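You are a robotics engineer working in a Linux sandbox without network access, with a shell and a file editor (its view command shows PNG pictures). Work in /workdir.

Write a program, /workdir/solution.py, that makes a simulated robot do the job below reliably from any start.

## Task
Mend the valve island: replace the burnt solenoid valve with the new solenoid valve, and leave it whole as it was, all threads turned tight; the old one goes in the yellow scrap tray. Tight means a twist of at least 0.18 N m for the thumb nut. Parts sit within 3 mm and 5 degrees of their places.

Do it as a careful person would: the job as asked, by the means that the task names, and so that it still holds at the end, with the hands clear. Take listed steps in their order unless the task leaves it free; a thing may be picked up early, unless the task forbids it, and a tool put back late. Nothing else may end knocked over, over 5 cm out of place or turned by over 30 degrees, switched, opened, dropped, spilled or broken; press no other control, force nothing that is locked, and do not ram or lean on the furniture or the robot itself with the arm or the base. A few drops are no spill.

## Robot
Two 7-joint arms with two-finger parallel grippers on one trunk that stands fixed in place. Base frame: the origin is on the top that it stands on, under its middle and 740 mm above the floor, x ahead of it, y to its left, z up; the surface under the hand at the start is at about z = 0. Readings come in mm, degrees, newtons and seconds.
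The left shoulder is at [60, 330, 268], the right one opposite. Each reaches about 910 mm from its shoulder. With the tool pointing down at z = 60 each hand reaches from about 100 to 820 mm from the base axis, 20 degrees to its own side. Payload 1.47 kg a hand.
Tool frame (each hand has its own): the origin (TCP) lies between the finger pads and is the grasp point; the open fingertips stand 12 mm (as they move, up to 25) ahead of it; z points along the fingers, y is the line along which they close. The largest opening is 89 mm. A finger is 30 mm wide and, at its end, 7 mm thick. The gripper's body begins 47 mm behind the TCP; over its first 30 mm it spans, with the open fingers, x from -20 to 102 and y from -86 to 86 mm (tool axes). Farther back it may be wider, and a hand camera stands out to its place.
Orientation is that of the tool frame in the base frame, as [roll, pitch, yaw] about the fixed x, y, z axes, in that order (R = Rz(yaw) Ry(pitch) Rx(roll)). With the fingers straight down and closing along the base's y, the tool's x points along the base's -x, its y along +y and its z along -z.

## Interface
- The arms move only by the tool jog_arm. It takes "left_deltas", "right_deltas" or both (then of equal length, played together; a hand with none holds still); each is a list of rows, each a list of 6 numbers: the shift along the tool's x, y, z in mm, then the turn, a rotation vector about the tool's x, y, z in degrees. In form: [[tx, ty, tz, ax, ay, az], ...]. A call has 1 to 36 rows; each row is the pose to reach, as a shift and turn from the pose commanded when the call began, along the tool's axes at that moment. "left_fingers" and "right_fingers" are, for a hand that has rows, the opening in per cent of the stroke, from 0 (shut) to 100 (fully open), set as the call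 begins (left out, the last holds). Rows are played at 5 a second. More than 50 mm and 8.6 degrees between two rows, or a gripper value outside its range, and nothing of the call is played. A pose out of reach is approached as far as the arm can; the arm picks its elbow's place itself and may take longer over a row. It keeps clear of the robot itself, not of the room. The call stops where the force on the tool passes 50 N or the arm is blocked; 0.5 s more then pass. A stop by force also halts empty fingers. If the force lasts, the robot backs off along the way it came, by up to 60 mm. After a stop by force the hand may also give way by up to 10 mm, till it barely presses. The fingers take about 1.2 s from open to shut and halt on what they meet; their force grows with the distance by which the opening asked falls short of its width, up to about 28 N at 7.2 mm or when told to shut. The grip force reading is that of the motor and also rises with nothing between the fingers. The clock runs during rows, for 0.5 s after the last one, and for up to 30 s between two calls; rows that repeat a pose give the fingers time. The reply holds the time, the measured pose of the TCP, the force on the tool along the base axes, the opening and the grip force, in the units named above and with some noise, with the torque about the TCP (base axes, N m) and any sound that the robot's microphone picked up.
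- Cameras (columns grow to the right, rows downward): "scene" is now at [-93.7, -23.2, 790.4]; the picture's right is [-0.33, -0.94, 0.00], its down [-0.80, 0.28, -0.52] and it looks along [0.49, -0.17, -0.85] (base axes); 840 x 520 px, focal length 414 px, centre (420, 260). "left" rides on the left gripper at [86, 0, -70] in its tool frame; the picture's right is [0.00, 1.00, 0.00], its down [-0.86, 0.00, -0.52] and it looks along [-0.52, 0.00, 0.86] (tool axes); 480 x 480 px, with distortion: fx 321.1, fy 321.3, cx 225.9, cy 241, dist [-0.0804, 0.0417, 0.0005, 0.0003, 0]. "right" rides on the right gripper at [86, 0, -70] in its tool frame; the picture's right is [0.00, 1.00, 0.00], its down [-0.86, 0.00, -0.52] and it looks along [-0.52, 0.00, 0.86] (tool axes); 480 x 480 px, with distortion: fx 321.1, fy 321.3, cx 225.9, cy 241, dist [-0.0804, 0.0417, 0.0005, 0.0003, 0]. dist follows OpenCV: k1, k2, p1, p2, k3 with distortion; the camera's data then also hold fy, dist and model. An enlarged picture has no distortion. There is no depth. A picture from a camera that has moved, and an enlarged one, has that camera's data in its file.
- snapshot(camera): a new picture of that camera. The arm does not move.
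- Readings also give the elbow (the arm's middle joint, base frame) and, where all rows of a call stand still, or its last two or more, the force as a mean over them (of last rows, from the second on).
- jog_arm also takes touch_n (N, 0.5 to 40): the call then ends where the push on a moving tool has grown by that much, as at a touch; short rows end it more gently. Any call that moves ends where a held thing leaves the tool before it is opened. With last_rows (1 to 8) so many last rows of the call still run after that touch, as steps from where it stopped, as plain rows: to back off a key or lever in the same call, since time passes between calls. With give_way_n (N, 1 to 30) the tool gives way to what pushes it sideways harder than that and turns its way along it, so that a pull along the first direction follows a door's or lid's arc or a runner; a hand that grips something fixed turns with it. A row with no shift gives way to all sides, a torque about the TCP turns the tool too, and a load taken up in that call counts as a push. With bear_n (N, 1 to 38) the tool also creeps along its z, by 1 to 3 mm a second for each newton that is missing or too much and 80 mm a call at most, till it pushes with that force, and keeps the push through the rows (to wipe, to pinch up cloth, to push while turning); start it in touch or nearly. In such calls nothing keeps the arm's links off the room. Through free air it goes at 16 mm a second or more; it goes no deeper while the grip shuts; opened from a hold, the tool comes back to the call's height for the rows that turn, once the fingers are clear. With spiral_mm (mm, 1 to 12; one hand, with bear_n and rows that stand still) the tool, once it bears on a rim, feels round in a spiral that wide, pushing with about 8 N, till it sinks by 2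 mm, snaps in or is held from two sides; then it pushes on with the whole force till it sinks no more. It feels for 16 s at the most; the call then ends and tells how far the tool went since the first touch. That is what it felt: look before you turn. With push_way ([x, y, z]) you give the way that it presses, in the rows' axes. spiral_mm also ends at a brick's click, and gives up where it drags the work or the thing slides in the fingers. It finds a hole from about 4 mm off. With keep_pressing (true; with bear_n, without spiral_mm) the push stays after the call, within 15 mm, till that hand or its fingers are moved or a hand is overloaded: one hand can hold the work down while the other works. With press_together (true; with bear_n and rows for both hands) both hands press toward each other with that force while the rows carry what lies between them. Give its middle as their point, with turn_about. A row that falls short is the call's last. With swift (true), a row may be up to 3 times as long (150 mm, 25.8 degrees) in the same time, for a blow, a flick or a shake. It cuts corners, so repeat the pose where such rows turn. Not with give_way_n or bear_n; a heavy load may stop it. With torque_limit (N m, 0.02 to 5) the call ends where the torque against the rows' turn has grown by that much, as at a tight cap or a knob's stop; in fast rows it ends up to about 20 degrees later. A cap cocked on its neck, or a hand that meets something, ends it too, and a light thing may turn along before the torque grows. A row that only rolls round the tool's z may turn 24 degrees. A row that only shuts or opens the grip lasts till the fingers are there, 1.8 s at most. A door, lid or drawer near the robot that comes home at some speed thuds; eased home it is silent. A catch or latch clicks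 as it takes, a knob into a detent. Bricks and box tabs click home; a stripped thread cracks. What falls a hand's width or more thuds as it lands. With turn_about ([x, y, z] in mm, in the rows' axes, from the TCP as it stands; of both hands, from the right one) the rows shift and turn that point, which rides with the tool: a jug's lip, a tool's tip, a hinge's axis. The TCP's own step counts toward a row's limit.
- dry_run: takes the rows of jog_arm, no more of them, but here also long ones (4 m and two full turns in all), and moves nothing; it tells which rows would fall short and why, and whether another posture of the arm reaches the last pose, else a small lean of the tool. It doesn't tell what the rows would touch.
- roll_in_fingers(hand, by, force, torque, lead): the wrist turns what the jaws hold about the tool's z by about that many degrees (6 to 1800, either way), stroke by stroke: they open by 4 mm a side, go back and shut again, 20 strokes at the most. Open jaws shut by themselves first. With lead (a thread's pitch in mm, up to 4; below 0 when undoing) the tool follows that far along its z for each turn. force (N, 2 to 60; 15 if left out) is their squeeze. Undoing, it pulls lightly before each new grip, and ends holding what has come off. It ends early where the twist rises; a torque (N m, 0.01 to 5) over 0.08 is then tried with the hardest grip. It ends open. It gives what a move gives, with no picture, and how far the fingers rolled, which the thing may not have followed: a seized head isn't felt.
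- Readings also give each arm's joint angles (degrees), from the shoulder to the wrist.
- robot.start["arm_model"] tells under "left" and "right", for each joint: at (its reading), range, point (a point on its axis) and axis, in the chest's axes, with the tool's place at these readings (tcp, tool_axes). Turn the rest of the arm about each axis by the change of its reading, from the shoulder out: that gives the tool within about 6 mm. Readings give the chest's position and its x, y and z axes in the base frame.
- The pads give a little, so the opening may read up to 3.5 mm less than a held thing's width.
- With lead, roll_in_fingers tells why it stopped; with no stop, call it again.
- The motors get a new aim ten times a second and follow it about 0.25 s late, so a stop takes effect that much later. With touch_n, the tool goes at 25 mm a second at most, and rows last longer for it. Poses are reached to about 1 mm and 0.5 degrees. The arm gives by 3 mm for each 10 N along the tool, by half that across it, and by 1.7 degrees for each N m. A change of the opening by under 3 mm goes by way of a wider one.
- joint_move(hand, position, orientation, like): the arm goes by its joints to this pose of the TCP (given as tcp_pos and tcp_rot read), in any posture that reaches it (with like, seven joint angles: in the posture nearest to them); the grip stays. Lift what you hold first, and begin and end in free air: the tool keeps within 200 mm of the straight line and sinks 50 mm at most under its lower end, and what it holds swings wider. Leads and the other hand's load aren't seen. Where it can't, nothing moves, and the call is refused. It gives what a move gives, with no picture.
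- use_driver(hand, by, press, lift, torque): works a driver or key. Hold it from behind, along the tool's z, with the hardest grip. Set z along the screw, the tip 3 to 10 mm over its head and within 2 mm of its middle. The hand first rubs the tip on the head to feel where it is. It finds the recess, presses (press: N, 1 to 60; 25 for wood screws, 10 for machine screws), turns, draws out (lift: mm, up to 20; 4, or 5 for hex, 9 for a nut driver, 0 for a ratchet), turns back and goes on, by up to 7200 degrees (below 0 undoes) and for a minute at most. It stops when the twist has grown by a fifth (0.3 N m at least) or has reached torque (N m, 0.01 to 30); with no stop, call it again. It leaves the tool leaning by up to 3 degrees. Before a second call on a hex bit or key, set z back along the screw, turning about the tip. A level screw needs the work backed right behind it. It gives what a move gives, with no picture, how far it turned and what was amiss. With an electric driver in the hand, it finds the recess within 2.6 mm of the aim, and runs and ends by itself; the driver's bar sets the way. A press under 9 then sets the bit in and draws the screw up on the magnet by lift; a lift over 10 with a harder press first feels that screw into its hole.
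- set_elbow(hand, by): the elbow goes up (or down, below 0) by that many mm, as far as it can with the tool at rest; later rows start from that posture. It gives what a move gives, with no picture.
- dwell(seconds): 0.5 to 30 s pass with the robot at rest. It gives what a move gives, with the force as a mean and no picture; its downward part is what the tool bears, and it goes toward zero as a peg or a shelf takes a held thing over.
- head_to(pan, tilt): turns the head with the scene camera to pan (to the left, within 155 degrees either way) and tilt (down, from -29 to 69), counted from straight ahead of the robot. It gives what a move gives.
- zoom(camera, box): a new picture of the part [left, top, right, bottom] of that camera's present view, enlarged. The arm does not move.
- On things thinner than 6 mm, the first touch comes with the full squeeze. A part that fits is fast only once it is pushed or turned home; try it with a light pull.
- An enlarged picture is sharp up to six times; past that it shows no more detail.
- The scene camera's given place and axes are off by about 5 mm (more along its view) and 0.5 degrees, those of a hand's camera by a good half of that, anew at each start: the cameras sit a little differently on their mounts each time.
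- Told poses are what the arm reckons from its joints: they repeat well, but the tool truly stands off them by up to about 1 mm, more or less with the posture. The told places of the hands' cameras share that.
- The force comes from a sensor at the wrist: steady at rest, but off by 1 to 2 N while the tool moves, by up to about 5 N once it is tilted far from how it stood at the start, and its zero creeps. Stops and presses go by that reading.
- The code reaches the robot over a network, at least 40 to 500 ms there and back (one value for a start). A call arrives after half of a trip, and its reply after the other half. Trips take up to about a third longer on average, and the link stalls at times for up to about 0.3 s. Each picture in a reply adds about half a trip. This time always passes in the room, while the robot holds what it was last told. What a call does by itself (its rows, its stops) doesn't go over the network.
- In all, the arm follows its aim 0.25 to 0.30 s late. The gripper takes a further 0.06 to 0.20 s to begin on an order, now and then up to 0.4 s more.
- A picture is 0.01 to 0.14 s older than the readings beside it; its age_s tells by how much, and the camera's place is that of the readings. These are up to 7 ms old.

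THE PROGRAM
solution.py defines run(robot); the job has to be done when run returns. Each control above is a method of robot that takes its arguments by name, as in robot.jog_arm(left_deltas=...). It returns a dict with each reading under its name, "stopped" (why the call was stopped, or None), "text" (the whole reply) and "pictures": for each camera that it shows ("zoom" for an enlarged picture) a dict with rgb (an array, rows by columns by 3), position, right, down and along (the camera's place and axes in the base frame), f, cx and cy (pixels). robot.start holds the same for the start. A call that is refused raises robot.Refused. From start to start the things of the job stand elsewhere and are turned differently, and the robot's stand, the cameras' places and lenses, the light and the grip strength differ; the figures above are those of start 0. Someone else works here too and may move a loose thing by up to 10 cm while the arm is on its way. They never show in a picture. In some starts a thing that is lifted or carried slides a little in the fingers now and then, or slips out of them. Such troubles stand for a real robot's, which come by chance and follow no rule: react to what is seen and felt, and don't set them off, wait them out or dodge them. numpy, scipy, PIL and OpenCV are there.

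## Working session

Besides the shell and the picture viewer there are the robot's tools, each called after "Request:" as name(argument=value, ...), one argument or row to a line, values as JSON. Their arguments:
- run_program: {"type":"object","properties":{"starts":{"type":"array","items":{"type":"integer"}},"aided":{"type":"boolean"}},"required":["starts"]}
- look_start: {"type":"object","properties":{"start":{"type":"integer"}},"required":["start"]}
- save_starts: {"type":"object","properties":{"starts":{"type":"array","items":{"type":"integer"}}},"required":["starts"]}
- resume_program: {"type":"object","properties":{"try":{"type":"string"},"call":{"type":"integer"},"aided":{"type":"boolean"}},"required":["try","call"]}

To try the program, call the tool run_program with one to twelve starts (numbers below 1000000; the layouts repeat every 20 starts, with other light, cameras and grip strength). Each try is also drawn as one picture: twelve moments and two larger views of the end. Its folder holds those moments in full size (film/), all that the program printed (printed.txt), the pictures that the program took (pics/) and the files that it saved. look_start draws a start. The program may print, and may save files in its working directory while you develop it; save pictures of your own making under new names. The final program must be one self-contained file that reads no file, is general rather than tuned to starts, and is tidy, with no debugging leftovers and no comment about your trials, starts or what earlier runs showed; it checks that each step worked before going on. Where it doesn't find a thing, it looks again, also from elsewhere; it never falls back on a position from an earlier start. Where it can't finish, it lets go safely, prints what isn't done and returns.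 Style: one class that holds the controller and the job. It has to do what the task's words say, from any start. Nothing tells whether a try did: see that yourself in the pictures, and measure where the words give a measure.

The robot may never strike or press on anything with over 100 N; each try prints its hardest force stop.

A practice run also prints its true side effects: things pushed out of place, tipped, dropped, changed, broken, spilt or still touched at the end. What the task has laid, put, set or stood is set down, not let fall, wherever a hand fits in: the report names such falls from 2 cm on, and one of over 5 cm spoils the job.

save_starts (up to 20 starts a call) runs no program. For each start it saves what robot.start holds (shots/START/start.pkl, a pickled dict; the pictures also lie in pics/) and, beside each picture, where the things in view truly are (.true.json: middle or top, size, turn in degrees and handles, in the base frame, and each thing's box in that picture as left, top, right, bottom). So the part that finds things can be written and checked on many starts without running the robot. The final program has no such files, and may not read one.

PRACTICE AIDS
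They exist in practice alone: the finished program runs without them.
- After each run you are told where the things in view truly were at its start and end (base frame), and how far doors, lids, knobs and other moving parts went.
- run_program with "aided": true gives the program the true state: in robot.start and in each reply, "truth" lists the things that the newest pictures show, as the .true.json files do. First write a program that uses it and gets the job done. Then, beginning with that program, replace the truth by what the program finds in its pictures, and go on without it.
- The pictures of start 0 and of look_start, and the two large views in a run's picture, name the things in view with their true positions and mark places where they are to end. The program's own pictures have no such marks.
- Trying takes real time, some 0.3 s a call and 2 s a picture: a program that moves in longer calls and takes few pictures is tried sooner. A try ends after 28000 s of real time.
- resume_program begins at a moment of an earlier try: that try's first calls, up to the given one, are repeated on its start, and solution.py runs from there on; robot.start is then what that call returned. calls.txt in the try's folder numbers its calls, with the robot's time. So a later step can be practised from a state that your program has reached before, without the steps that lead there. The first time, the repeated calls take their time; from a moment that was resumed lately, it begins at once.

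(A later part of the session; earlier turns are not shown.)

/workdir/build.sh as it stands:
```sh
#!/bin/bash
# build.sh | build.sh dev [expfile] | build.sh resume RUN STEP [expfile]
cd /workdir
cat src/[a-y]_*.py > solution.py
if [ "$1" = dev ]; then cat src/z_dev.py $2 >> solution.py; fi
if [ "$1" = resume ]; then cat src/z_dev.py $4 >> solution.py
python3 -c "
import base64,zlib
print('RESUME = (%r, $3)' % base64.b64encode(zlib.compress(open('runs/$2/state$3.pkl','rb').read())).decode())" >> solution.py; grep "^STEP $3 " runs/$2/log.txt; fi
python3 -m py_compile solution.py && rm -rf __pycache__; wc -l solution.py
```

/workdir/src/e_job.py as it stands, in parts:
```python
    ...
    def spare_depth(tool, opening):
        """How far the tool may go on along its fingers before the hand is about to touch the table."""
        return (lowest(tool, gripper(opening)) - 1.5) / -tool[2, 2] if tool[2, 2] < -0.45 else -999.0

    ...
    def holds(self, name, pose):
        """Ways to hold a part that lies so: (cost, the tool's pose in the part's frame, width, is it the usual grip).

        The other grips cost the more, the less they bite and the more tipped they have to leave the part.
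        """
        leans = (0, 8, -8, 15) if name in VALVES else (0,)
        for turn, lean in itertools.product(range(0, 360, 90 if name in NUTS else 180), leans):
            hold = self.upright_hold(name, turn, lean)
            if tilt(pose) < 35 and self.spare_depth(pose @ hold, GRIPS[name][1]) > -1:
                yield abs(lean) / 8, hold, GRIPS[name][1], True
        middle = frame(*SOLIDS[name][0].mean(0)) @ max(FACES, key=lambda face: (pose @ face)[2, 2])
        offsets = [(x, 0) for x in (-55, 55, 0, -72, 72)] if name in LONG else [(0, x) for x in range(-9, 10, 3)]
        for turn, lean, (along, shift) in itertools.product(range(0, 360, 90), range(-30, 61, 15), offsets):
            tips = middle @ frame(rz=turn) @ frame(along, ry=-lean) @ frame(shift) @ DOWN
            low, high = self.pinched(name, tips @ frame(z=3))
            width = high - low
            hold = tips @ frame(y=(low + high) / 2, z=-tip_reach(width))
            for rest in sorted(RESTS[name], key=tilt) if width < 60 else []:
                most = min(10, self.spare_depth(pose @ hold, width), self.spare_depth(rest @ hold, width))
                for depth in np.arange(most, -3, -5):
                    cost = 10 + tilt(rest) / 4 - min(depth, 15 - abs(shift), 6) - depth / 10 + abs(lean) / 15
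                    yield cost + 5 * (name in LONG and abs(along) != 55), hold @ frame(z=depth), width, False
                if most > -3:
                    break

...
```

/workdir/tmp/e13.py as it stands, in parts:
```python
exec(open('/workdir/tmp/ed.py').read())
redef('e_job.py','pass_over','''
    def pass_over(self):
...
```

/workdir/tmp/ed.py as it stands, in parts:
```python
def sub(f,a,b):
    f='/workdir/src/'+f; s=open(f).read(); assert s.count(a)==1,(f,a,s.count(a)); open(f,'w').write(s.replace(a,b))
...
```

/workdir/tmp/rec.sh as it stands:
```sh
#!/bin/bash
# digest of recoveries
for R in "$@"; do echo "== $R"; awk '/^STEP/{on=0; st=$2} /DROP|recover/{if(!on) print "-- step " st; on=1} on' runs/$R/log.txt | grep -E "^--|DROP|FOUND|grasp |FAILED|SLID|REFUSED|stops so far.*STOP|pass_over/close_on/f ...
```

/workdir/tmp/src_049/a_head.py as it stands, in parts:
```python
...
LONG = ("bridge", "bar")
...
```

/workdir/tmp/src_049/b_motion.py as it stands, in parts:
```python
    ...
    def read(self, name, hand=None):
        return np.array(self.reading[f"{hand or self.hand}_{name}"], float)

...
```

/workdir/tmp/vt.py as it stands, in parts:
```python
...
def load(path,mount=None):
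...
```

Request:
run_program(
  starts=[512,500,509,511,507,502],
  aided=true,
)

```text
start 512: the program ran to its end; ended at 850 s after 349 calls; force stops 0; side effects: none; picture: runs/052_start512/film.png
truly, at the start (base frame, mm): clamp bar middle [317.0, 150.0, 69.0], turned -135.0 degrees; solenoid valve middle [370.0, 187.0, 50.0], turned -135.0 degrees; solenoid valve middle [348.0, 164.0, 50.0], turned -135.0 degrees; solenoid valve middle [325.0, 142.0, 50.0], turned -135.0 degrees; new solenoid valve middle [420.0, 329.0, 25.0], turned -49.0 degrees; solenoid valve middle [280.0, 96.0, 50.0], turned -135.0 degrees; thumb nut middle [396.0, 229.0, 72.0], turned -135.0 degrees; thumb nut middle [238.0, 71.0, 72.0], turned -135.0 degrees; contact bridge middle [337.0, 130.0, 78.0], turned -135.0 degrees; burnt solenoid valve middle [303.0, 119.0, 50.0], turned -135.0 degrees; yellow scrap tray top [120.0, -78.0, 4.0], turned -135.0 degrees; leaflet middle [564.0, 69.0, 133.0], turned -123.0 degrees; valve holder middle [523.0, 325.0, 8.0], turned -135.0 degrees
truly, at the end (base frame, mm): clamp bar middle [317.0, 149.0, 69.0], turned -135.0 degrees; solenoid valve middle [370.0, 187.0, 50.0], turned -135.0 degrees; solenoid valve middle [348.0, 164.0, 50.0], turned -135.0 degrees; solenoid valve middle [325.0, 142.0, 50.0], turned -135.0 degrees; new solenoid valve middle [420.0, 329.0, 25.0], turned -49.0 degrees; solenoid valve middle [280.0, 96.0, 50.0], turned -135.0 degrees; thumb nut middle [480.0, 255.0, 8.0], turned -161.0 degrees; thumb nut middle [175.0, 23.0, 8.0], turned 25.0 degrees; contact bridge middle [337.0, 130.0, 78.0], turned -135.0 degrees; burnt solenoid valve middle [303.0, 119.0, 50.0], turned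 -135.0 degrees; yellow scrap tray top [120.0, -78.0, 4.0], turned -135.0 degrees; leaflet middle [564.0, 69.0, 133.0], turned -123.0 degrees; valve holder middle [523.0, 325.0, 8.0], turned -135.0 degrees; scrap tray middle [120.0, -78.0, 15.0], turned -135.0 degrees

start 500: the program ran to its end; ended at 481 s after 222 calls; force stops 0; side effects: none; picture: runs/052_start500/film.png
truly, at the start (base frame, mm): clamp bar middle [310.0, -143.0, 69.0], turned -45.0 degrees; solenoid valve middle [273.0, -89.0, 50.0], turned -45.0 degrees; solenoid valve middle [296.0, -112.0, 50.0], turned -45.0 degrees; solenoid valve middle [318.0, -134.0, 50.0], turned -45.0 degrees; new solenoid valve middle [271.0, 51.0, 25.0], turned -10.0 degrees; solenoid valve middle [363.0, -180.0, 50.0], turned -45.0 degrees; thumb nut middle [231.0, -64.0, 72.0], turned -45.0 degrees; thumb nut middle [389.0, -222.0, 72.0], turned -45.0 degrees; contact bridge middle [330.0, -122.0, 78.0], turned -45.0 degrees; burnt solenoid valve middle [341.0, -157.0, 50.0], turned -45.0 degrees; yellow scrap tray top [537.0, -340.0, 4.0], turned -45.0 degrees; leaflet middle [485.0, 79.0, 133.0], turned -44.0 degrees; scrap tray middle [537.0, -340.0, 15.0], turned -45.0 degrees; valve holder middle [134.0, 64.0, 8.0], turned -45.0 degrees
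truly, at the end (base frame, mm): clamp bar middle [310.0, -142.0, 69.0], turned -45.0 degrees; solenoid valve middle [273.0, -89.0, 50.0], turned -45.0 degrees; solenoid valve middle [296.0, -112.0, 50.0], turned -45.0 degrees; solenoid valve middle [318.0, -134.0, 50.0], turned -45.0 degrees; new solenoid valve middle [271.0, 51.0, 25.0], turned -10.0 degrees; solenoid valve middle [363.0, -180.0, 50.0], turned -45.0 degrees; thumb nut middle [175.0, -9.0, 8.0], turned -87.0 degrees; thumb nut middle [445.0, -277.0, 8.0], turned -160.0 degrees; contact bridge middle [330.0, -123.0, 78.0], turned -45.0 degrees; burnt solenoid valve middle [341.0, -157.0, 50.0], turned -45.0 degrees; yellow scrap tray top [537.0, -340.0, 4.0], turned -45.0 degrees; leaflet middle [485.0, 79.0, 133.0], turned -44.0 degrees; valve holder middle [134.0, 64.0, 8.0], turned -45.0 degrees; scrap tray middle [537.0, -340.0, 15.0], turned -45.0 degrees

start 509: the program ran to its end; ended at 727 s after 296 calls; force stops 0; side effects: none; picture: runs/052_start509/film.png
truly, at the start (base frame, mm): clamp bar middle [274.0, -108.0, 69.0], turned -45.0 degrees; solenoid valve middle [238.0, -54.0, 50.0], turned -45.0 degrees; solenoid valve middle [260.0, -76.0, 50.0], turned -45.0 degrees; solenoid valve middle [283.0, -99.0, 50.0], turned -45.0 degrees; new solenoid valve middle [35.0, 177.0, 25.0], turned 70.0 degrees; solenoid valve middle [328.0, -144.0, 50.0], turned -45.0 degrees; thumb nut middle [195.0, -28.0, 72.0], turned -45.0 degrees; thumb nut middle [354.0, -187.0, 72.0], turned -45.0 degrees; contact bridge middle [295.0, -87.0, 78.0], turned -45.0 degrees; burnt solenoid valve middle [305.0, -122.0, 50.0], turned -45.0 degrees; yellow scrap tray top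 [502.0, -304.0, 4.0], turned -45.0 degrees; leaflet middle [468.0, 69.0, 133.0], turned -41.0 degrees; scrap tray middle [502.0, -304.0, 15.0], turned -45.0 degrees
truly, at the end (base frame, mm): clamp bar middle [275.0, -108.0, 69.0], turned -45.0 degrees; solenoid valve middle [238.0, -54.0, 50.0], turned -45.0 degrees; solenoid valve middle [260.0, -76.0, 50.0], turned -45.0 degrees; solenoid valve middle [283.0, -99.0, 50.0], turned -45.0 degrees; new solenoid valve middle [35.0, 177.0, 25.0], turned 70.0 degrees; solenoid valve middle [328.0, -144.0, 50.0], turned -45.0 degrees; thumb nut middle [149.0, 34.0, 8.0], turned -110.0 degrees; thumb nut middle [401.0, -249.0, 8.0], turned 113.0 degrees; contact bridge middle [295.0, -87.0, 78.0], turned -45.0 degrees; burnt solenoid valve middle [305.0, -122.0, 50.0], turned -45.0 degrees; yellow scrap tray top [503.0, -304.0, 4.0], turned -45.0 degrees; leaflet middle [468.0, 69.0, 133.0], turned -41.0 degrees; valve holder middle [99.0, 99.0, 8.0], turned -45.0 degrees; scrap tray middle [503.0, -304.0, 15.0], turned -45.0 degrees

start 511: the program ran to its end; ended at 1089 s after 410 calls; force stops 0; side effects: none; picture: runs/052_start511/film.png
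truly, at the start (base frame, mm): clamp bar middle [274.0, -108.0, 69.0], turned -45.0 degrees; solenoid valve middle [238.0, -54.0, 50.0], turned -45.0 degrees; solenoid valve middle [260.0, -76.0, 50.0], turned -45.0 degrees; solenoid valve middle [283.0, -99.0, 50.0], turned -45.0 degrees; new solenoid valve middle [212.0, 98.0, 25.0], turned 29.0 degrees; solenoid valve middle [328.0, -144.0, 50.0], turned -45.0 degrees; thumb nut middle [195.0, -28.0, 72.0], turned -45.0 degrees; thumb nut middle [354.0, -187.0, 72.0], turned -45.0 degrees; contact bridge middle [295.0, -87.0, 78.0], turned -45.0 degrees; burnt solenoid valve middle [305.0, -122.0, 50.0], turned -45.0 degrees; yellow scrap tray top [502.0, -304.0, 4.0], turned -45.0 degrees; leaflet middle [492.0, 54.0, 133.0], turned -43.0 degrees; scrap tray middle [502.0, -304.0, 15.0], turned -45.0 degrees; valve holder middle [99.0, 99.0, 8.0], turned -45.0 degrees
truly, at the end (base frame, mm): clamp bar middle [275.0, -108.0, 69.0], turned -45.0 degrees; solenoid valve middle [238.0, -54.0, 50.0], turned -45.0 degrees; solenoid valve middle [260.0, -76.0, 50.0], turned -45.0 degrees; solenoid valve middle [283.0, -99.0, 50.0], turned -45.0 degrees; new solenoid valve middle [212.0, 98.0, 25.0], turned 29.0 degrees; solenoid valve middle [328.0, -144.0, 50.0], turned -45.0 degrees; thumb nut middle [141.0, -86.0, 8.0], turned -65.0 degrees; thumb nut middle [415.0, -235.0, 8.0], turned 115.0 degrees; contact bridge middle [295.0, -87.0, 79.0], turned -45.0 degrees; burnt solenoid valve middle [305.0, -122.0, 50.0], turned -45.0 degrees; yellow scrap tray top [502.0, -304.0, 4.0], turned -45.0 degrees; leaflet middle [492.0, 54.0, 133.0], turned -43.0 degrees; valve holder middle [99.0, 99.0, 8.0], turned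 -45.0 degrees; scrap tray middle [502.0, -304.0, 15.0], turned -45.0 degrees
The bar slipped out of the fingers.
The bridge slipped out of the fingers.

start 507: the program ran to its end; ended at 498 s after 218 calls; force stops 0; side effects: none; picture: runs/052_start507/film.png
truly, at the start (base frame, mm): clamp bar middle [368.0, -220.0, 69.0], turned -90.0 degrees; solenoid valve middle [380.0, -156.0, 50.0], turned -90.0 degrees; solenoid valve middle [380.0, -188.0, 50.0], turned -90.0 degrees; solenoid valve middle [380.0, -220.0, 50.0], turned -90.0 degrees; new solenoid valve middle [277.0, -83.0, 25.0], turned -32.0 degrees; solenoid valve middle [380.0, -284.0, 50.0], turned -90.0 degrees; thumb nut middle [368.0, -108.0, 72.0], turned -90.0 degrees; thumb nut middle [368.0, -332.0, 72.0], turned -90.0 degrees; contact bridge middle [397.0, -220.0, 78.0], turned -90.0 degrees; burnt solenoid valve middle [380.0, -252.0, 50.0], turned -90.0 degrees; yellow scrap tray top [390.0, -520.0, 4.0], turned -90.0 degrees; leaflet middle [629.0, -117.0, 133.0], turned -98.0 degrees; scrap tray middle [390.0, -520.0, 15.0], turned -90.0 degrees; valve holder middle [390.0, 50.0, 8.0], turned -90.0 degrees
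truly, at the end (base frame, mm): clamp bar middle [369.0, -220.0, 69.0], turned -90.0 degrees; solenoid valve middle [380.0, -156.0, 50.0], turned -90.0 degrees; solenoid valve middle [380.0, -188.0, 50.0], turned -90.0 degrees; solenoid valve middle [380.0, -220.0, 50.0], turned -90.0 degrees; new solenoid valve middle [277.0, -83.0, 25.0], turned -32.0 degrees; solenoid valve middle [380.0, -284.0, 50.0], turned -90.0 degrees; thumb nut middle [368.0, -29.0, 8.0], turned -39.0 degrees; thumb nut middle [378.0, -410.0, 8.0], turned 64.0 degrees; contact bridge middle [397.0, -220.0, 79.0], turned -90.0 degrees; burnt solenoid valve middle [380.0, -252.0, 50.0], turned -90.0 degrees; yellow scrap tray top [390.0, -520.0, 4.0], turned -90.0 degrees; leaflet middle [629.0, -117.0, 133.0], turned -98.0 degrees; valve holder middle [390.0, 50.0, 8.0], turned -90.0 degrees; scrap tray middle [390.0, -520.0, 15.0], turned -90.0 degrees

start 502: the program ran to its end; ended at 754 s after 279 calls; force stops 0; side effects: none; picture: runs/052_start502/film.png
truly, at the start (base frame, mm): clamp bar middle [274.0, -108.0, 69.0], turned -45.0 degrees; solenoid valve middle [238.0, -54.0, 50.0], turned -45.0 degrees; solenoid valve middle [260.0, -76.0, 50.0], turned -45.0 degrees; solenoid valve middle [283.0, -99.0, 50.0], turned -45.0 degrees; new solenoid valve middle [259.0, 80.0, 25.0], turned -108.0 degrees; solenoid valve middle [328.0, -144.0, 50.0], turned -45.0 degrees; thumb nut middle [195.0, -28.0, 72.0], turned -45.0 degrees; thumb nut middle [354.0, -187.0, 72.0], turned -45.0 degrees; contact bridge middle [295.0, -87.0, 78.0], turned -45.0 degrees; burnt solenoid valve middle [305.0, -122.0, 50.0], turned -45.0 degrees; yellow scrap tray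 top [502.0, -304.0, 4.0], turned -45.0 degrees; leaflet middle [490.0, 61.0, 133.0], turned -43.0 degrees; scrap tray middle [502.0, -304.0, 15.0], turned -45.0 degrees
truly, at the end (base frame, mm): clamp bar middle [275.0, -107.0, 69.0], turned -45.0 degrees; solenoid valve middle [238.0, -54.0, 50.0], turned -45.0 degrees; solenoid valve middle [260.0, -76.0, 50.0], turned -45.0 degrees; solenoid valve middle [283.0, -99.0, 50.0], turned -45.0 degrees; new solenoid valve middle [246.0, 46.0, 10.0], turned -114.0 degrees; solenoid valve middle [328.0, -144.0, 50.0], turned -45.0 degrees; thumb nut middle [147.0, 35.0, 8.0], turned -113.0 degrees; thumb nut middle [401.0, -249.0, 8.0], turned 115.0 degrees; contact bridge middle [295.0, -87.0, 78.0], turned -45.0 degrees; burnt solenoid valve middle [305.0, -122.0, 50.0], turned -45.0 degrees; yellow scrap tray top [502.0, -304.0, 4.0], turned -45.0 degrees; leaflet middle [490.0, 61.0, 133.0], turned -43.0 degrees; valve holder middle [99.0, 99.0, 8.0], turned -45.0 degrees; scrap tray middle [502.0, -304.0, 15.0], turned -45.0 degrees
The bar slipped out of the fingers.
```

```bash
cd /workdir; cp -r src tmp/src_052; for s in 512 509 511 502; do W=150 tmp/rec.sh 052_start$s | grep -v ident3; grep -E "pass_over/move|left the tool" runs/052_start$s/log.txt | sed -E 's/\[ +/[/g; s/  +/ /g' | cut -c1-150; done
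```

```text
== 052_start512
-- step 8
 DROP bar at [-170.9 -188.6 66.3] z[0. -1. 0.07]
 FOUND bar [-170.2 -145.8 22. ] z[-0. -0. -1.]
 FOUND bridge [-100.6 -114.5 10. ] z[0. 1. 0.]
 grasp bar left hold[55. -0. -12.1] z[0. 0. 1.] w16 gap22 fit False
#177 rearrange/hand_over/reach/swing joint_move REFUSED it found no way there; nothing moved
#185 t438 rearrange/hand_over/pass_over/close_on/fingers r {'fingers': 0} [153.5 115.5 141.9] h164.8 t40.0 F[0.7 0.6 -0.2] Tz-0.12 op6.0 
#191 rearrange/put_aside/hand_over/reach/swing joint_move REFUSED it found no way there; nothing moved
#192 rearrange/put_aside/hand_over/reach/swing joint_move REFUSED it found no way there; nothing moved
#193 rearrange/put_aside/hand_over/reach/swing joint_move REFUSED it found no way there; nothing moved
#194 rearrange/put_aside/hand_over/reach/swing joint_move REFUSED it found no way there; nothing moved
#195 rearrange/put_aside/hand_over/reach/swing joint_move REFUSED it found no way there; nothing moved
#196 rearrange/put_aside/hand_over/reach/swing joint_move REFUSED it found no way there; nothing moved
 regard bar SLID [0.55 0. -0.72 0. -0.85 0. ]
#203 t463 rearrange/put_aside/hand_over/pass_over/close_on/fingers l {'fingers': 0} [87.5 -47.7 150. ] h104.8 t39.6 F[-1.2 -0.4 -0.9] Tz0.18 op16.0 
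 FOUND bar [-178.8 -158.6 0. ] z[0. 0. 1.]
 grasp bar left hold[0. 0. 34.5] z[0. 0. -1.] w12 gap22 fit True
-- step 11
 DROP bridge at [-100.3 -115.1 35.3] z[0. 1. 0.]
 FOUND bridge [-102.2 -118.4 10. ] z[0.07 1. 0. ]
 FOUND new valve [-200.2 -53.4 0. ] z[0. 0. 1.]
 grasp bridge left hold[55. -16.6 19. ] z[0. 1. -0.] w18 gap22 fit False
#290 t691 rearrange/hand_over/pass_over/close_on/fingers r {'fingers': 0} [53.2 149.4 155.6] h155.3 t42.2 F[-0.6 1.2 -0.9] Tz-0.12 op20.0 
#305 t722 rearrange/put_aside/hand_over/pass_over/close_on/fingers l {'fingers': 0} [109.7 128.6 161.7] h-134.9 t30.0 F[-1.2 -1.1 0.5] Tz-0.32 op20.0 
 FOUND bridge [-111.3 -129.6 -0. ] z[0. 0. 1.]
 grasp bridge left hold[0. 0. 38.5] z[0. -0. -1.] w20 gap22 fit True
#188 t441 rearrange/hand_over/pass_over/move l [-23.1 94.6 172.1] h165.2 t49.9 F[-1.9 -0.5 -0.7] Tz-0.27 op42.4 
#206 t466 rearrange/put_aside/hand_over/pass_over/move r [114.3 129.9 180. ] h-75.3 t50.2 F[-0.9 0.4 -0.9] Tz0.07 op32.1 
#293 t694 rearrange/hand_over/pass_over/move l [192. 46.3 190.7] h-15.1 t50.3 F[-1.8 -0.8 -0.5] Tz-0.25 op44.0 
#308 t726 rearrange/put_aside/hand_over/pass_over/move r [228.7 247.2 217.9] h45.0 t14.9 F[-0.9 0.2 -0.8] Tz-0.03 op46.1 
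== 052_start509
-- step 8
 DROP bar at [188.8 -151.2 65.6] z[0. -1. 0.07]
 FOUND bar [184.5 -73.4 0. ] z[0. 0. 1.]
 FOUND bridge [97.5 -69.1 10. ] z[-0.08 1. 0. ]
 grasp bar right hold[0. 0. 34.5] z[0. 0. -1.] w12 gap11 fit True
-- step 11
 DROP bridge at [97.2 -69.2 323.7] z[-0.01 0.07 1. ]
 FOUND bridge [103.7 -251.7 10. ] z[-0.96 -0.28 0. ]
 grasp bridge right hold[-67. 20.8 19. ] z[0.5 -0.87 -0. ] w18 gap22 fit False
#244 t571 rearrange/hand_over/pass_over/close_on/fingers l {'fingers': 0} [-100.4 121.6 154. ] h24.2 t42.3 F[-0.8 2.4 -0.2] Tz-0.25 op20.3 
#254 t590 rearrange/put_aside/hand_over/pass_over/close_on/fingers r {'fingers': 0} [5.9 73.6 163.2] h-45.0 t15.1 F[-0.4 0.4 -0.2] Tz-0.19 op19.9 
 FOUND bridge [100.1 -90.5 -0. ] z[0. 0. 1.]
 grasp bridge right hold[0. 0. 38.5] z[0. -0. -1.] w20 gap22 fit True
#247 t574 rearrange/hand_over/pass_over/move r [93.3 102.6 193.5] h38.9 t56.3 F[-0.6 0.4 -0.7] Tz-0.03 op44.1 
#257 t594 rearrange/put_aside/hand_over/pass_over/move l [-117.8 197.3 218.2] h-44.9 t14.9 F[0.7 0.1 -0.2] Tz-0.02 op45.8 
== 052_start511
-- step 8
 DROP bar at [189.8 -159.5 65.7] z[0. -1. 0.07]
 FOUND bar [188.2 -140.8 8. ] z[0.04 1. 0. ]
 FOUND bridge [130. -100.1 -0. ] z[0. 0. 1.]
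 grasp bar right hold[55. -18.3 3. ] z[0. 1. 0.] w6 gap20 fit False
#179 t509 rearrange/hand_over/pass_over/close_on/fingers l {'fingers': 0} [-11.6 10.1 150.7] h75.0 t40.1 F[0.8 -1.3 0.4] Tz0.09 op15.9 
#184 rearrange/put_aside/hand_over/reach/swing joint_move REFUSED it found no way there; nothing moved
#185 rearrange/put_aside/hand_over/reach/swing joint_move REFUSED it found no way there; nothing moved
#186 rearrange/put_aside/hand_over/reach/swing joint_move REFUSED it found no way there; nothing moved
#187 rearrange/put_aside/hand_over/reach/swing joint_move REFUSED it found no way there; nothing moved
#188 rearrange/put_aside/hand_over/reach/swing joint_move REFUSED it found no way there; nothing moved
#190 rearrange/put_aside/hand_over/reach/swing joint_move REFUSED it found no way there; nothing moved
#198 t541 rearrange/put_aside/hand_over/pass_over/close_on/fingers r {'fingers': 0} [38.8 95.4 159.9] h-15.0 t14.9 F[0.1 0.2 0.5] Tz-0.03 op15.9 
 FOUND bar [198. 20.7 22.2] z[-0.22 0. 0.98]
 FOUND nut at E [189.4 10. -0. ] z[0. 0. 1.]
 grasp bar right hold[0. 0. 34.5] z[0. 0. -1.] w12 gap22 fit True
-- step 11
 DROP bridge at [130. -100.1 336.9] z[0. -1. 0.07]
 FOUND bridge [165.9 -204.4 10. ] z[-0.06 -1. 0. ]
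 grasp bridge right hold[55. 16.6 19. ] z[0. -1. 0.] w18 gap22 fit False
#298 rearrange/hand_over/reach/swing joint_move REFUSED it found no way there; nothing moved
#306 t809 rearrange/hand_over/pass_over/close_on/fingers l {'fingers': 0} [3.6 147.7 154.6] h35.4 t48.5 F[-0.6 -1.8 1.1] Tz0.3 op20.0 
 regard bridge SLID [-2.17 -0. 1.35 -0. 4.4 0. ]
 regard bridge SLID [-1.43 0. 1.07 -0. 4.45 0. ]
 regard bridge SLID [-0.92 -0. 0.73 -0. 3.04 0. ]
#369 t947 rearrange/put_aside/hand_over/pass_over/close_on/fingers r {'fingers': 0} [85.1 48.5 163.1] h-74.7 t30.1 F[0.3 1.1 0.3] Tz-0.11 op20.0 
 FOUND bridge [118.1 -102.2 -0. ] z[0. 0. 1.]
 grasp bridge right hold[0. 0. 38.5] z[0. -0. -1.] w20 gap22 fit True
 regard bridge SLID [-0.05 0. 1.9 0. -0.06 -0. ]
#182 t513 rearrange/hand_over/pass_over/move r [100.4 150.9 179.3] h-104.9 t50.1 F[-0.5 0.6 1. ] Tz0.03 op32.0 
#201 t545 rearrange/put_aside/hand_over/pass_over/move l [-143.9 143.9 211.2] h-15.0 t0.2 F[0.2 -0.4 0. ] Tz0.0 op41.6 
#203 t550 rearrange/put_aside/set_down/reach/swing r [271.9 -88.6 123.1] h-3.6 t15.5 F[0.4 -0.8 0.3] Tz-0.05 op0.0 held[16. -103. 72.] tilt12 stopped 
#309 t813 rearrange/hand_over/pass_over/move r [-132.3 45.9 190.6] h-165.1 t50.0 F[0.1 0.1 0.1] Tz0.01 op44.0 
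#372 t952 rearrange/put_aside/hand_over/pass_over/move l [40.7 209.6 222.3] h105.1 t18.3 F[-0.1 -0.1 0. ] Tz-0.01 op46.0 
== 052_start502
-- step 8
 DROP bar at [209.5 -151. 65.5] z[0. -1. 0.07]
 FOUND bar [207.8 -139.3 8. ] z[-0. 1. 0.]
 FOUND bridge [98.9 -89.2 -0. ] z[0. 0. 1.]
 grasp bar right hold[55. -18.3 3. ] z[0. 1. -0.] w6 gap22 fit False
 regard bar SLID [-1.51 0. -0.46 0. 0.87 0. ]
#181 t482 rearrange/hand_over/pass_over/close_on/fingers l {'fingers': 0} [-95.6 117.1 148.8] h14.6 t40.1 F[-1.1 1.4 0. ] Tz-0.16 op15.9 
#191 t502 rearrange/put_aside/hand_over/pass_over/close_on/fingers r {'fingers': 0} [39.8 94.7 159.1] h-15.1 t15.3 F[0.6 1.1 0.2] Tz0.02 op15.9 
 FOUND bar [152.9 29.8 32.9] z[0.04 0. 1. ]
 FOUND nut at E [189.6 -9.5 0. ] z[0. 0. 1.]
 grasp bar right hold[0. 0. 34.5] z[0. 0. -1.] w12 gap19 fit True
-- step 11
 DROP bridge at [99.6 -89.7 24.6] z[-0.01 0. 1. ]
 FOUND bridge [98.7 -88.5 -0. ] z[0. 0. 1.]
 grasp bridge right hold[0. 0. 38.5] z[0. -0. -1.] w20 gap22 fit True
#184 t486 rearrange/hand_over/pass_over/move r [83.3 90.2 180. ] h15.0 t50.1 F[-0.1 0.1 0. ] Tz0.0 op31.8 
#194 t506 rearrange/put_aside/hand_over/pass_over/move l [-143.1 143.9 211.5] h-14.9 t0.0 F[-0.3 0.1 -0.2] Tz-0.01 op41.4 
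#196 t512 rearrange/put_aside/set_down/reach/swing r [242.5 -75.5 124.8] h-4.0 t13.7 F[1.1 -0.4 -0.5] Tz-0.01 op0.0 held[-3. -98. 63.] tilt2 stopped (
```

```bash
cd /workdir && python3 - <<'EOF'
import glob,pickle,numpy as np
last=None
for f in sorted(glob.glob('runs/052_start502/v*.pkl')):
    p=pickle.load(open(f,'rb'))
    for t in p['truth'] or []:
        if t['name']=='new solenoid valve':
            c=(tuple(t['centre']),t['tilt'])
            if c!=last: print(f[-8:],c)
            else: print(f[-7:-4],end=' ')
            last=c
EOF
echo; awk '/^#173 /{p=1} /^#201 /{p=0} p' runs/052_start502/log.txt | grep "^#" | sed -E 's/\[ +/[/g; s/  +/ /g; s/stops so far[^|]*//; s/rearrange.//' | cut -c1-170
```

```text
v003.pkl ((259.0, 80.0, 25.0), 0)
004 005 006 007 008 009 011 013 015 017 019 021 023 025 030 033 036 046 067 071 082 103 107 118 121 124 131 135 150 151 153 155 157 159 160 162 164 166 168 172 176 182 187 192 v201.pkl ((246.0, 46.0, 10.0), 90)
202 204 206 208 210 211 213 215 217 219 223 228 235 237 241 250 251 253 255 257 259 263 267 277 
#173 t464 pick/move r [264.4 -136.7 51.6] h0.0 t0.4 F[-0.1 0.2 -1.9] Tz0.0 op5.9 held[-1. 0. 1.] tilt90 
#174 t465 hand_over/reach/move r [264.6 -136.8 95.7] h0.1 t0.1 F[0.4 0.1 -1.7] Tz0.0 op5.9 held[-1. 0. 2.] tilt90 
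#175 t469 hand_over/reach/swing r [19.5 117.6 143.7] h15.2 t49.9 F[0.3 0.3 -2.2] Tz0.03 op5.9 held[-1. -0. 2.] tilt40 
#176 hand_over/regard/look right [0, 56, 423, 480]
#177 t473 hand_over/pass_over/reach/swing l [-104. 150.9 199.8] h14.8 t40.2 F[0.1 0.4 -0.1] Tz-0.03 op88.8 
#178 t475 hand_over/pass_over/reach/move l [-103.8 151.2 191.5] h14.8 t40.1 F[0.2 0.6 0.2] Tz-0.04 op88.8 
#179 t476 hand_over/pass_over/close_on/move l {'fingers': 47.33} [-103.8 151.2 191.5] h14.8 t40.1 F[0.2 0.5 0.2] Tz-0.03 op42.2 
#180 t480 hand_over/pass_over/close_on/feel l {'touch_n': 6} [-95.3 117. 149.1] h14.8 t40.1 F[0.2 0.4 0.2] Tz-0.04 op42.2 
#181 t482 hand_over/pass_over/close_on/fingers l {'fingers': 0} [-95.6 117.1 148.8] h14.6 t40.1 F[-1.1 1.4 0. ] Tz-0.16 op15.9 
#182 hand_over/pass_over/close_on/note_held/look left [0, 0, 480, 480]
#183 t484 hand_over/pass_over/fingers r {'fingers': 36.22} [19.6 117.2 143.8] h15.1 t50.1 F[0.1 0.3 -0.1] Tz0.03 op31.8 
#184 t486 hand_over/pass_over/move r [83.3 90.2 180. ] h15.0 t50.1 F[-0.1 0.1 0. ] Tz0.0 op31.8 
#185 t489 hand_over/pass_over/use/park/travel/reach/swing r [226.6 -135.1 590.1] h38.4 t0.1 F[0.4 0.2 0. ] Tz-0.01 op31.8 
#186 t492 put_aside/hand_over/reach/swing l [-90.3 129.2 156.5] h-14.9 t0.2 F[-0.5 0.1 -2.4] Tz-0.01 op15.9 held[-0. -1. -0.] tilt0 
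#187 put_aside/hand_over/regard/look left [0, 0, 480, 480]
#188 t496 put_aside/hand_over/pass_over/reach/swing r [39.2 95. 214. ] h-15.1 t15.3 F[0.4 -0.1 0.2] Tz0.01 op31.8 
#189 t497 put_aside/hand_over/pass_over/close_on/move r {'fingers': 47.33} [39.3 94.9 214.2] h-15.0 t15.3 F[0.2 0.1 0. ] Tz0.02 op42.2 
#190 t500 put_aside/hand_over/pass_over/close_on/feel r {'touch_n': 6} [39.6 94.6 158.9] h-15.0 t15.3 F[0.4 -0.1 0.1] Tz0.0 op42.2 
#191 t502 put_aside/hand_over/pass_over/close_on/fingers r {'fingers': 0} [39.8 94.7 159.1] h-15.1 t15.3 F[0.6 1.1 0.2] Tz0.02 op15.9 
#192 put_aside/hand_over/pass_over/close_on/note_held/look right [72, 164, 363, 455]
#193 t505 put_aside/hand_over/pass_over/fingers l {'fingers': 47.33} [-89.9 129.5 156.2] h-14.9 t0.0 F[-0.6 0.3 -0.3] Tz-0.01 op41.4 
#194 t506 put_aside/hand_over/pass_over/move l [-143.1 143.9 211.5] h-14.9 t0.0 F[-0.3 0.1 -0.2] Tz-0.01 op41.4 
#195 t509 put_aside/hand_over/pass_over/use/park/travel/reach/swing l [-184.1 193.7 590.7] h7.5 t0.3 F[-0.4 0.6 0. ] Tz-0.01 op41.4 
#196 t512 put_aside/set_down/reach/swing r [242.5 -75.5 124.8] h-4.0 t13.7 F[1.1 -0.4 -0.5] Tz-0.01 op0.0 held[-3. -98. 63.] tilt2 stopped (right hand): the held thing le
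#197 t513 recover/fingers r {'fingers': 26.22} [240.4 -71.6 125.5] h-3.8 t13.7 F[0.2 0.2 0.1] Tz0.01 op22.9 
#198 t516 recover/feel r {'touch_n': 15} [240.7 -72.1 155.6] h-3.8 t13.6 F[0.2 0.1 -0.1] Tz0.01 op22.9 
#199 t518 recover/fingers r {'fingers': 99.56} [240.6 -72.1 155.3] h-3.8 t13.6 F[0.3 0. 0.1] Tz-0.01 op88.4 
#200 t520 recover/search/viewpoints/reach/swing r [141.7 -103.3 227.9] h56.9 t10.0 F[0.4 0.1 0.2] Tz0.0 op88.4 
```

```bash
cd /workdir && cat > tmp/e14.py <<'EOF'
exec(open('/workdir/tmp/ed.py').read())
sub('e_job.py','''                most = min(10, self.spare_depth(pose @ hold, width), self.spare_depth(rest @ hold, width))
''','''                most = min(10, self.spare_depth(pose @ hold, width), self.spare_depth(rest @ hold, width) + 5 * (name in LONG))
''')
EOF
python3 tmp/e14.py; ./build.sh; python3 tmp/t47.py | cut -c1-170 | head -4; grep -E "^STEP 8" runs/052_start502/log.txt runs/052_start511/log.txt; sed -n '/def best_rest/,/^$/p' src/e_job.py
```

```text
1536 solution.py
(0, 'right', [(1, 330, 0, 130, 90, [-61.0, 0.0, 25.0], [0.26, 0.0, -0.97]), (1, 330, 0, 130, 270, [78.0, 0.0, 25.0], [-0.26, -0.0, -0.97]), (1, 330, 0, 130, 90, [-69.0, 0
(1, 'right', [(1, 330, -80, 130, 90, [-61.0, 0.0, 25.0], [0.26, 0.0, -0.97]), (1, 330, 0, 130, 300, [78.0, 0.0, 25.0], [-0.26, -0.0, -0.97]), (2, 330, 0, 190, 90, [-69.0,
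(2, 'right', [(1, 330, -80, 130, 90, [-61.0, 0.0, 25.0], [0.26, 0.0, -0.97]), (1, 330, 0, 130, 300, [78.0, 0.0, 25.0], [-0.26, -0.0, -0.97]), (2, 330, 0, 190, 90, [-69.0,
(3, 'right', [(1, 330, 0, 130, 90, [-61.0, 0.0, 25.0], [0.26, 0.0, -0.97]), (1, 330, 0, 130, 270, [78.0, 0.0, 25.0], [-0.26, -0.0, -0.97]), (1, 330, 0, 130, 90, [-86.0, 0
runs/052_start502/log.txt:STEP 8 after call 129
runs/052_start511/log.txt:STEP 8 after call 127
    def best_rest(self):
        """The most upright way in which the part can be laid down as it is held."""
        return max(RESTS[self.held], key=lambda rest: min(self.spare_depth(rest @ inv(self.grip), self.width), -4) - tilt(rest) / 90)
```

```bash
cd /workdir && ./build.sh dev tmp/x_topple.py
```

```text
1699 solution.py
```

Request:
run_program(
  starts=[502,511,501,508],
  aided=true,
)

```text
start 502: the program ran to its end; ended at 523 s after 225 calls; force stops 0; side effects: none; picture: runs/053_start502/film.png
truly, at the start (base frame, mm): clamp bar middle [274.0, -108.0, 69.0], turned -45.0 degrees; solenoid valve middle [238.0, -54.0, 50.0], turned -45.0 degrees; solenoid valve middle [260.0, -76.0, 50.0], turned -45.0 degrees; solenoid valve middle [283.0, -99.0, 50.0], turned -45.0 degrees; new solenoid valve middle [259.0, 80.0, 25.0], turned -108.0 degrees; solenoid valve middle [328.0, -144.0, 50.0], turned -45.0 degrees; thumb nut middle [195.0, -28.0, 72.0], turned -45.0 degrees; thumb nut middle [354.0, -187.0, 72.0], turned -45.0 degrees; contact bridge middle [295.0, -87.0, 78.0], turned -45.0 degrees; burnt solenoid valve middle [305.0, -122.0, 50.0], turned -45.0 degrees; yellow scrap tray top [502.0, -304.0, 4.0], turned -45.0 degrees; leaflet middle [490.0, 61.0, 133.0], turned -43.0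 degrees; scrap tray middle [502.0, -304.0, 15.0], turned -45.0 degrees
truly, at the end (base frame, mm): clamp bar middle [275.0, -108.0, 69.0], turned -45.0 degrees; solenoid valve middle [238.0, -54.0, 50.0], turned -45.0 degrees; solenoid valve middle [260.0, -76.0, 50.0], turned -45.0 degrees; solenoid valve middle [283.0, -99.0, 50.0], turned -45.0 degrees; new solenoid valve middle [259.0, 80.0, 25.0], turned -108.0 degrees; solenoid valve middle [328.0, -144.0, 50.0], turned -45.0 degrees; thumb nut middle [148.0, 35.0, 8.0], turned -110.0 degrees; thumb nut middle [401.0, -250.0, 8.0], turned 115.0 degrees; contact bridge middle [295.0, -87.0, 79.0], turned -45.0 degrees; burnt solenoid valve middle [305.0, -122.0, 50.0], turned -45.0 degrees; yellow scrap tray top [502.0, -304.0, 4.0], turned -45.0 degrees; leaflet middle [490.0, 61.0, 133.0], turned -43.0 degrees; valve holder middle [99.0, 99.0, 8.0], turned -45.0 degrees; scrap tray middle [502.0, -304.0, 15.0], turned -45.0 degrees

start 511: the program ran to its end; ended at 900 s after 371 calls; force stops 0; side effects: none; picture: runs/053_start511/film.png
truly, at the start (base frame, mm): clamp bar middle [274.0, -108.0, 69.0], turned -45.0 degrees; solenoid valve middle [238.0, -54.0, 50.0], turned -45.0 degrees; solenoid valve middle [260.0, -76.0, 50.0], turned -45.0 degrees; solenoid valve middle [283.0, -99.0, 50.0], turned -45.0 degrees; new solenoid valve middle [212.0, 98.0, 25.0], turned 29.0 degrees; solenoid valve middle [328.0, -144.0, 50.0], turned -45.0 degrees; thumb nut middle [195.0, -28.0, 72.0], turned -45.0 degrees; thumb nut middle [354.0, -187.0, 72.0], turned -45.0 degrees; contact bridge middle [295.0, -87.0, 78.0], turned -45.0 degrees; burnt solenoid valve middle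 [305.0, -122.0, 50.0], turned -45.0 degrees; yellow scrap tray top [502.0, -304.0, 4.0], turned -45.0 degrees; leaflet middle [492.0, 54.0, 133.0], turned -43.0 degrees; scrap tray middle [502.0, -304.0, 15.0], turned -45.0 degrees; valve holder middle [99.0, 99.0, 8.0], turned -45.0 degrees
truly, at the end (base frame, mm): clamp bar middle [274.0, -107.0, 69.0], turned -45.0 degrees; solenoid valve middle [238.0, -54.0, 50.0], turned -45.0 degrees; solenoid valve middle [260.0, -76.0, 50.0], turned -45.0 degrees; solenoid valve middle [283.0, -99.0, 50.0], turned -45.0 degrees; new solenoid valve middle [212.0, 98.0, 25.0], turned 29.0 degrees; solenoid valve middle [328.0, -144.0, 50.0], turned -45.0 degrees; thumb nut middle [126.0, -72.0, 8.0], turned -156.0 degrees; thumb nut middle [445.0, -247.0, 8.0], turned 128.0 degrees; contact bridge middle [295.0, -87.0, 79.0], turned -45.0 degrees; burnt solenoid valve middle [305.0, -122.0, 50.0], turned -45.0 degrees; yellow scrap tray top [502.0, -304.0, 4.0], turned -45.0 degrees; leaflet middle [492.0, 54.0, 133.0], turned -43.0 degrees; valve holder middle [99.0, 99.0, 8.0], turned -45.0 degrees; scrap tray middle [502.0, -304.0, 15.0], turned -45.0 degrees
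The bar slipped out of the fingers.

start 501: the program ran to its end; ended at 554 s after 273 calls; force stops 0; side effects: none; picture: runs/053_start501/film.png
truly, at the start (base frame, mm): clamp bar middle [345.0, -178.0, 69.0], turned -45.0 degrees; solenoid valve middle [308.0, -125.0, 50.0], turned -45.0 degrees; solenoid valve middle [331.0, -147.0, 50.0], turned -45.0 degrees; solenoid valve middle [354.0, -170.0, 50.0], turned -45.0 degrees; new solenoid valve middle [267.0, 17.0, 25.0], turned -132.0 degrees; solenoid valve middle [399.0, -215.0, 50.0], turned -45.0 degrees; thumb nut middle [266.0, -99.0, 72.0], turned -45.0 degrees; thumb nut middle [424.0, -257.0, 72.0], turned -45.0 degrees; contact bridge middle [366.0, -158.0, 78.0], turned -45.0 degrees; burnt solenoid valve middle [376.0, -192.0, 50.0], turned -45.0 degrees; yellow scrap tray top [573.0, -375.0, 4.0], turned -45.0 degrees; leaflet middle [488.0, 59.0, 133.0], turned -40.0 degrees; scrap tray middle [573.0, -375.0, 15.0], turned -45.0 degrees; valve holder middle [170.0, 28.0, 8.0], turned -45.0 degrees
truly, at the end (base frame, mm): clamp bar middle [345.0, -178.0, 69.0], turned -45.0 degrees; solenoid valve middle [308.0, -125.0, 50.0], turned -45.0 degrees; solenoid valve middle [331.0, -147.0, 50.0], turned -45.0 degrees; solenoid valve middle [354.0, -170.0, 50.0], turned -45.0 degrees; new solenoid valve middle [267.0, 17.0, 25.0], turned -132.0 degrees; solenoid valve middle [399.0, -215.0, 50.0], turned -45.0 degrees; thumb nut middle [190.0, -121.0, 8.0], turned -31.0 degrees; thumb nut middle [471.0, -319.0, 8.0], turned -112.0 degrees; contact bridge middle [366.0, -158.0, 78.0], turned -45.0 degrees; burnt solenoid valve middle [376.0, -192.0, 50.0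], turned -45.0 degrees; yellow scrap tray top [573.0, -375.0, 4.0], turned -45.0 degrees; leaflet middle [488.0, 59.0, 133.0], turned -40.0 degrees; valve holder middle [170.0, 28.0, 8.0], turned -45.0 degrees; scrap tray middle [573.0, -375.0, 15.0], turned -45.0 degrees

start 508: the program ran to its end; ended at 519 s after 252 calls; force stops 0; side effects: none; picture: runs/053_start508/film.png
truly, at the start (base frame, mm): clamp bar middle [274.0, -107.0, 69.0], turned -45.0 degrees; solenoid valve middle [238.0, -54.0, 50.0], turned -45.0 degrees; solenoid valve middle [260.0, -76.0, 50.0], turned -45.0 degrees; solenoid valve middle [283.0, -99.0, 50.0], turned -45.0 degrees; new solenoid valve middle [222.0, 107.0, 25.0], turned 153.0 degrees; solenoid valve middle [328.0, -144.0, 50.0], turned -45.0 degrees; thumb nut middle [195.0, -28.0, 72.0], turned -45.0 degrees; thumb nut middle [354.0, -187.0, 72.0], turned -45.0 degrees; contact bridge middle [295.0, -87.0, 78.0], turned -45.0 degrees; burnt solenoid valve middle [305.0, -122.0, 50.0], turned -45.0 degrees; yellow scrap tray top [502.0, -304.0, 4.0], turned -45.0 degrees; scrap tray middle [502.0, -304.0, 15.0], turned -45.0 degrees; leaflet middle [523.0, 9.0, 133.0], turned -49.0 degrees; valve holder middle [99.0, 99.0, 8.0], turned -45.0 degrees
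truly, at the end (base frame, mm): clamp bar middle [346.0, -329.0, 7.0], turned -40.0 degrees; solenoid valve middle [238.0, -54.0, 50.0], turned -45.0 degrees; solenoid valve middle [260.0, -76.0, 50.0], turned -45.0 degrees; solenoid valve middle [283.0, -99.0, 50.0], turned -45.0 degrees; new solenoid valve middle [222.0, 107.0, 25.0], turned 153.0 degrees; solenoid valve middle [328.0, -144.0, 50.0], turned -45.0 degrees; thumb nut middle [141.0, 27.0, 8.0], turned -110.0 degrees; thumb nut middle [401.0, -249.0, 8.0], turned 115.0 degrees; contact bridge middle [311.0, -254.0, 10.0], turned -39.0 degrees; burnt solenoid valve middle [305.0, -122.0, 50.0], turned -45.0 degrees; yellow scrap tray top [502.0, -304.0, 4.0], turned -45.0 degrees; scrap tray middle [502.0, -304.0, 15.0], turned -45.0 degrees; leaflet middle [523.0, 9.0, 133.0], turned -49.0 degrees
Stopped: the bar is nowhere to be seen. Not done: lay the clamp bar on; plug the contact bridge on.
```

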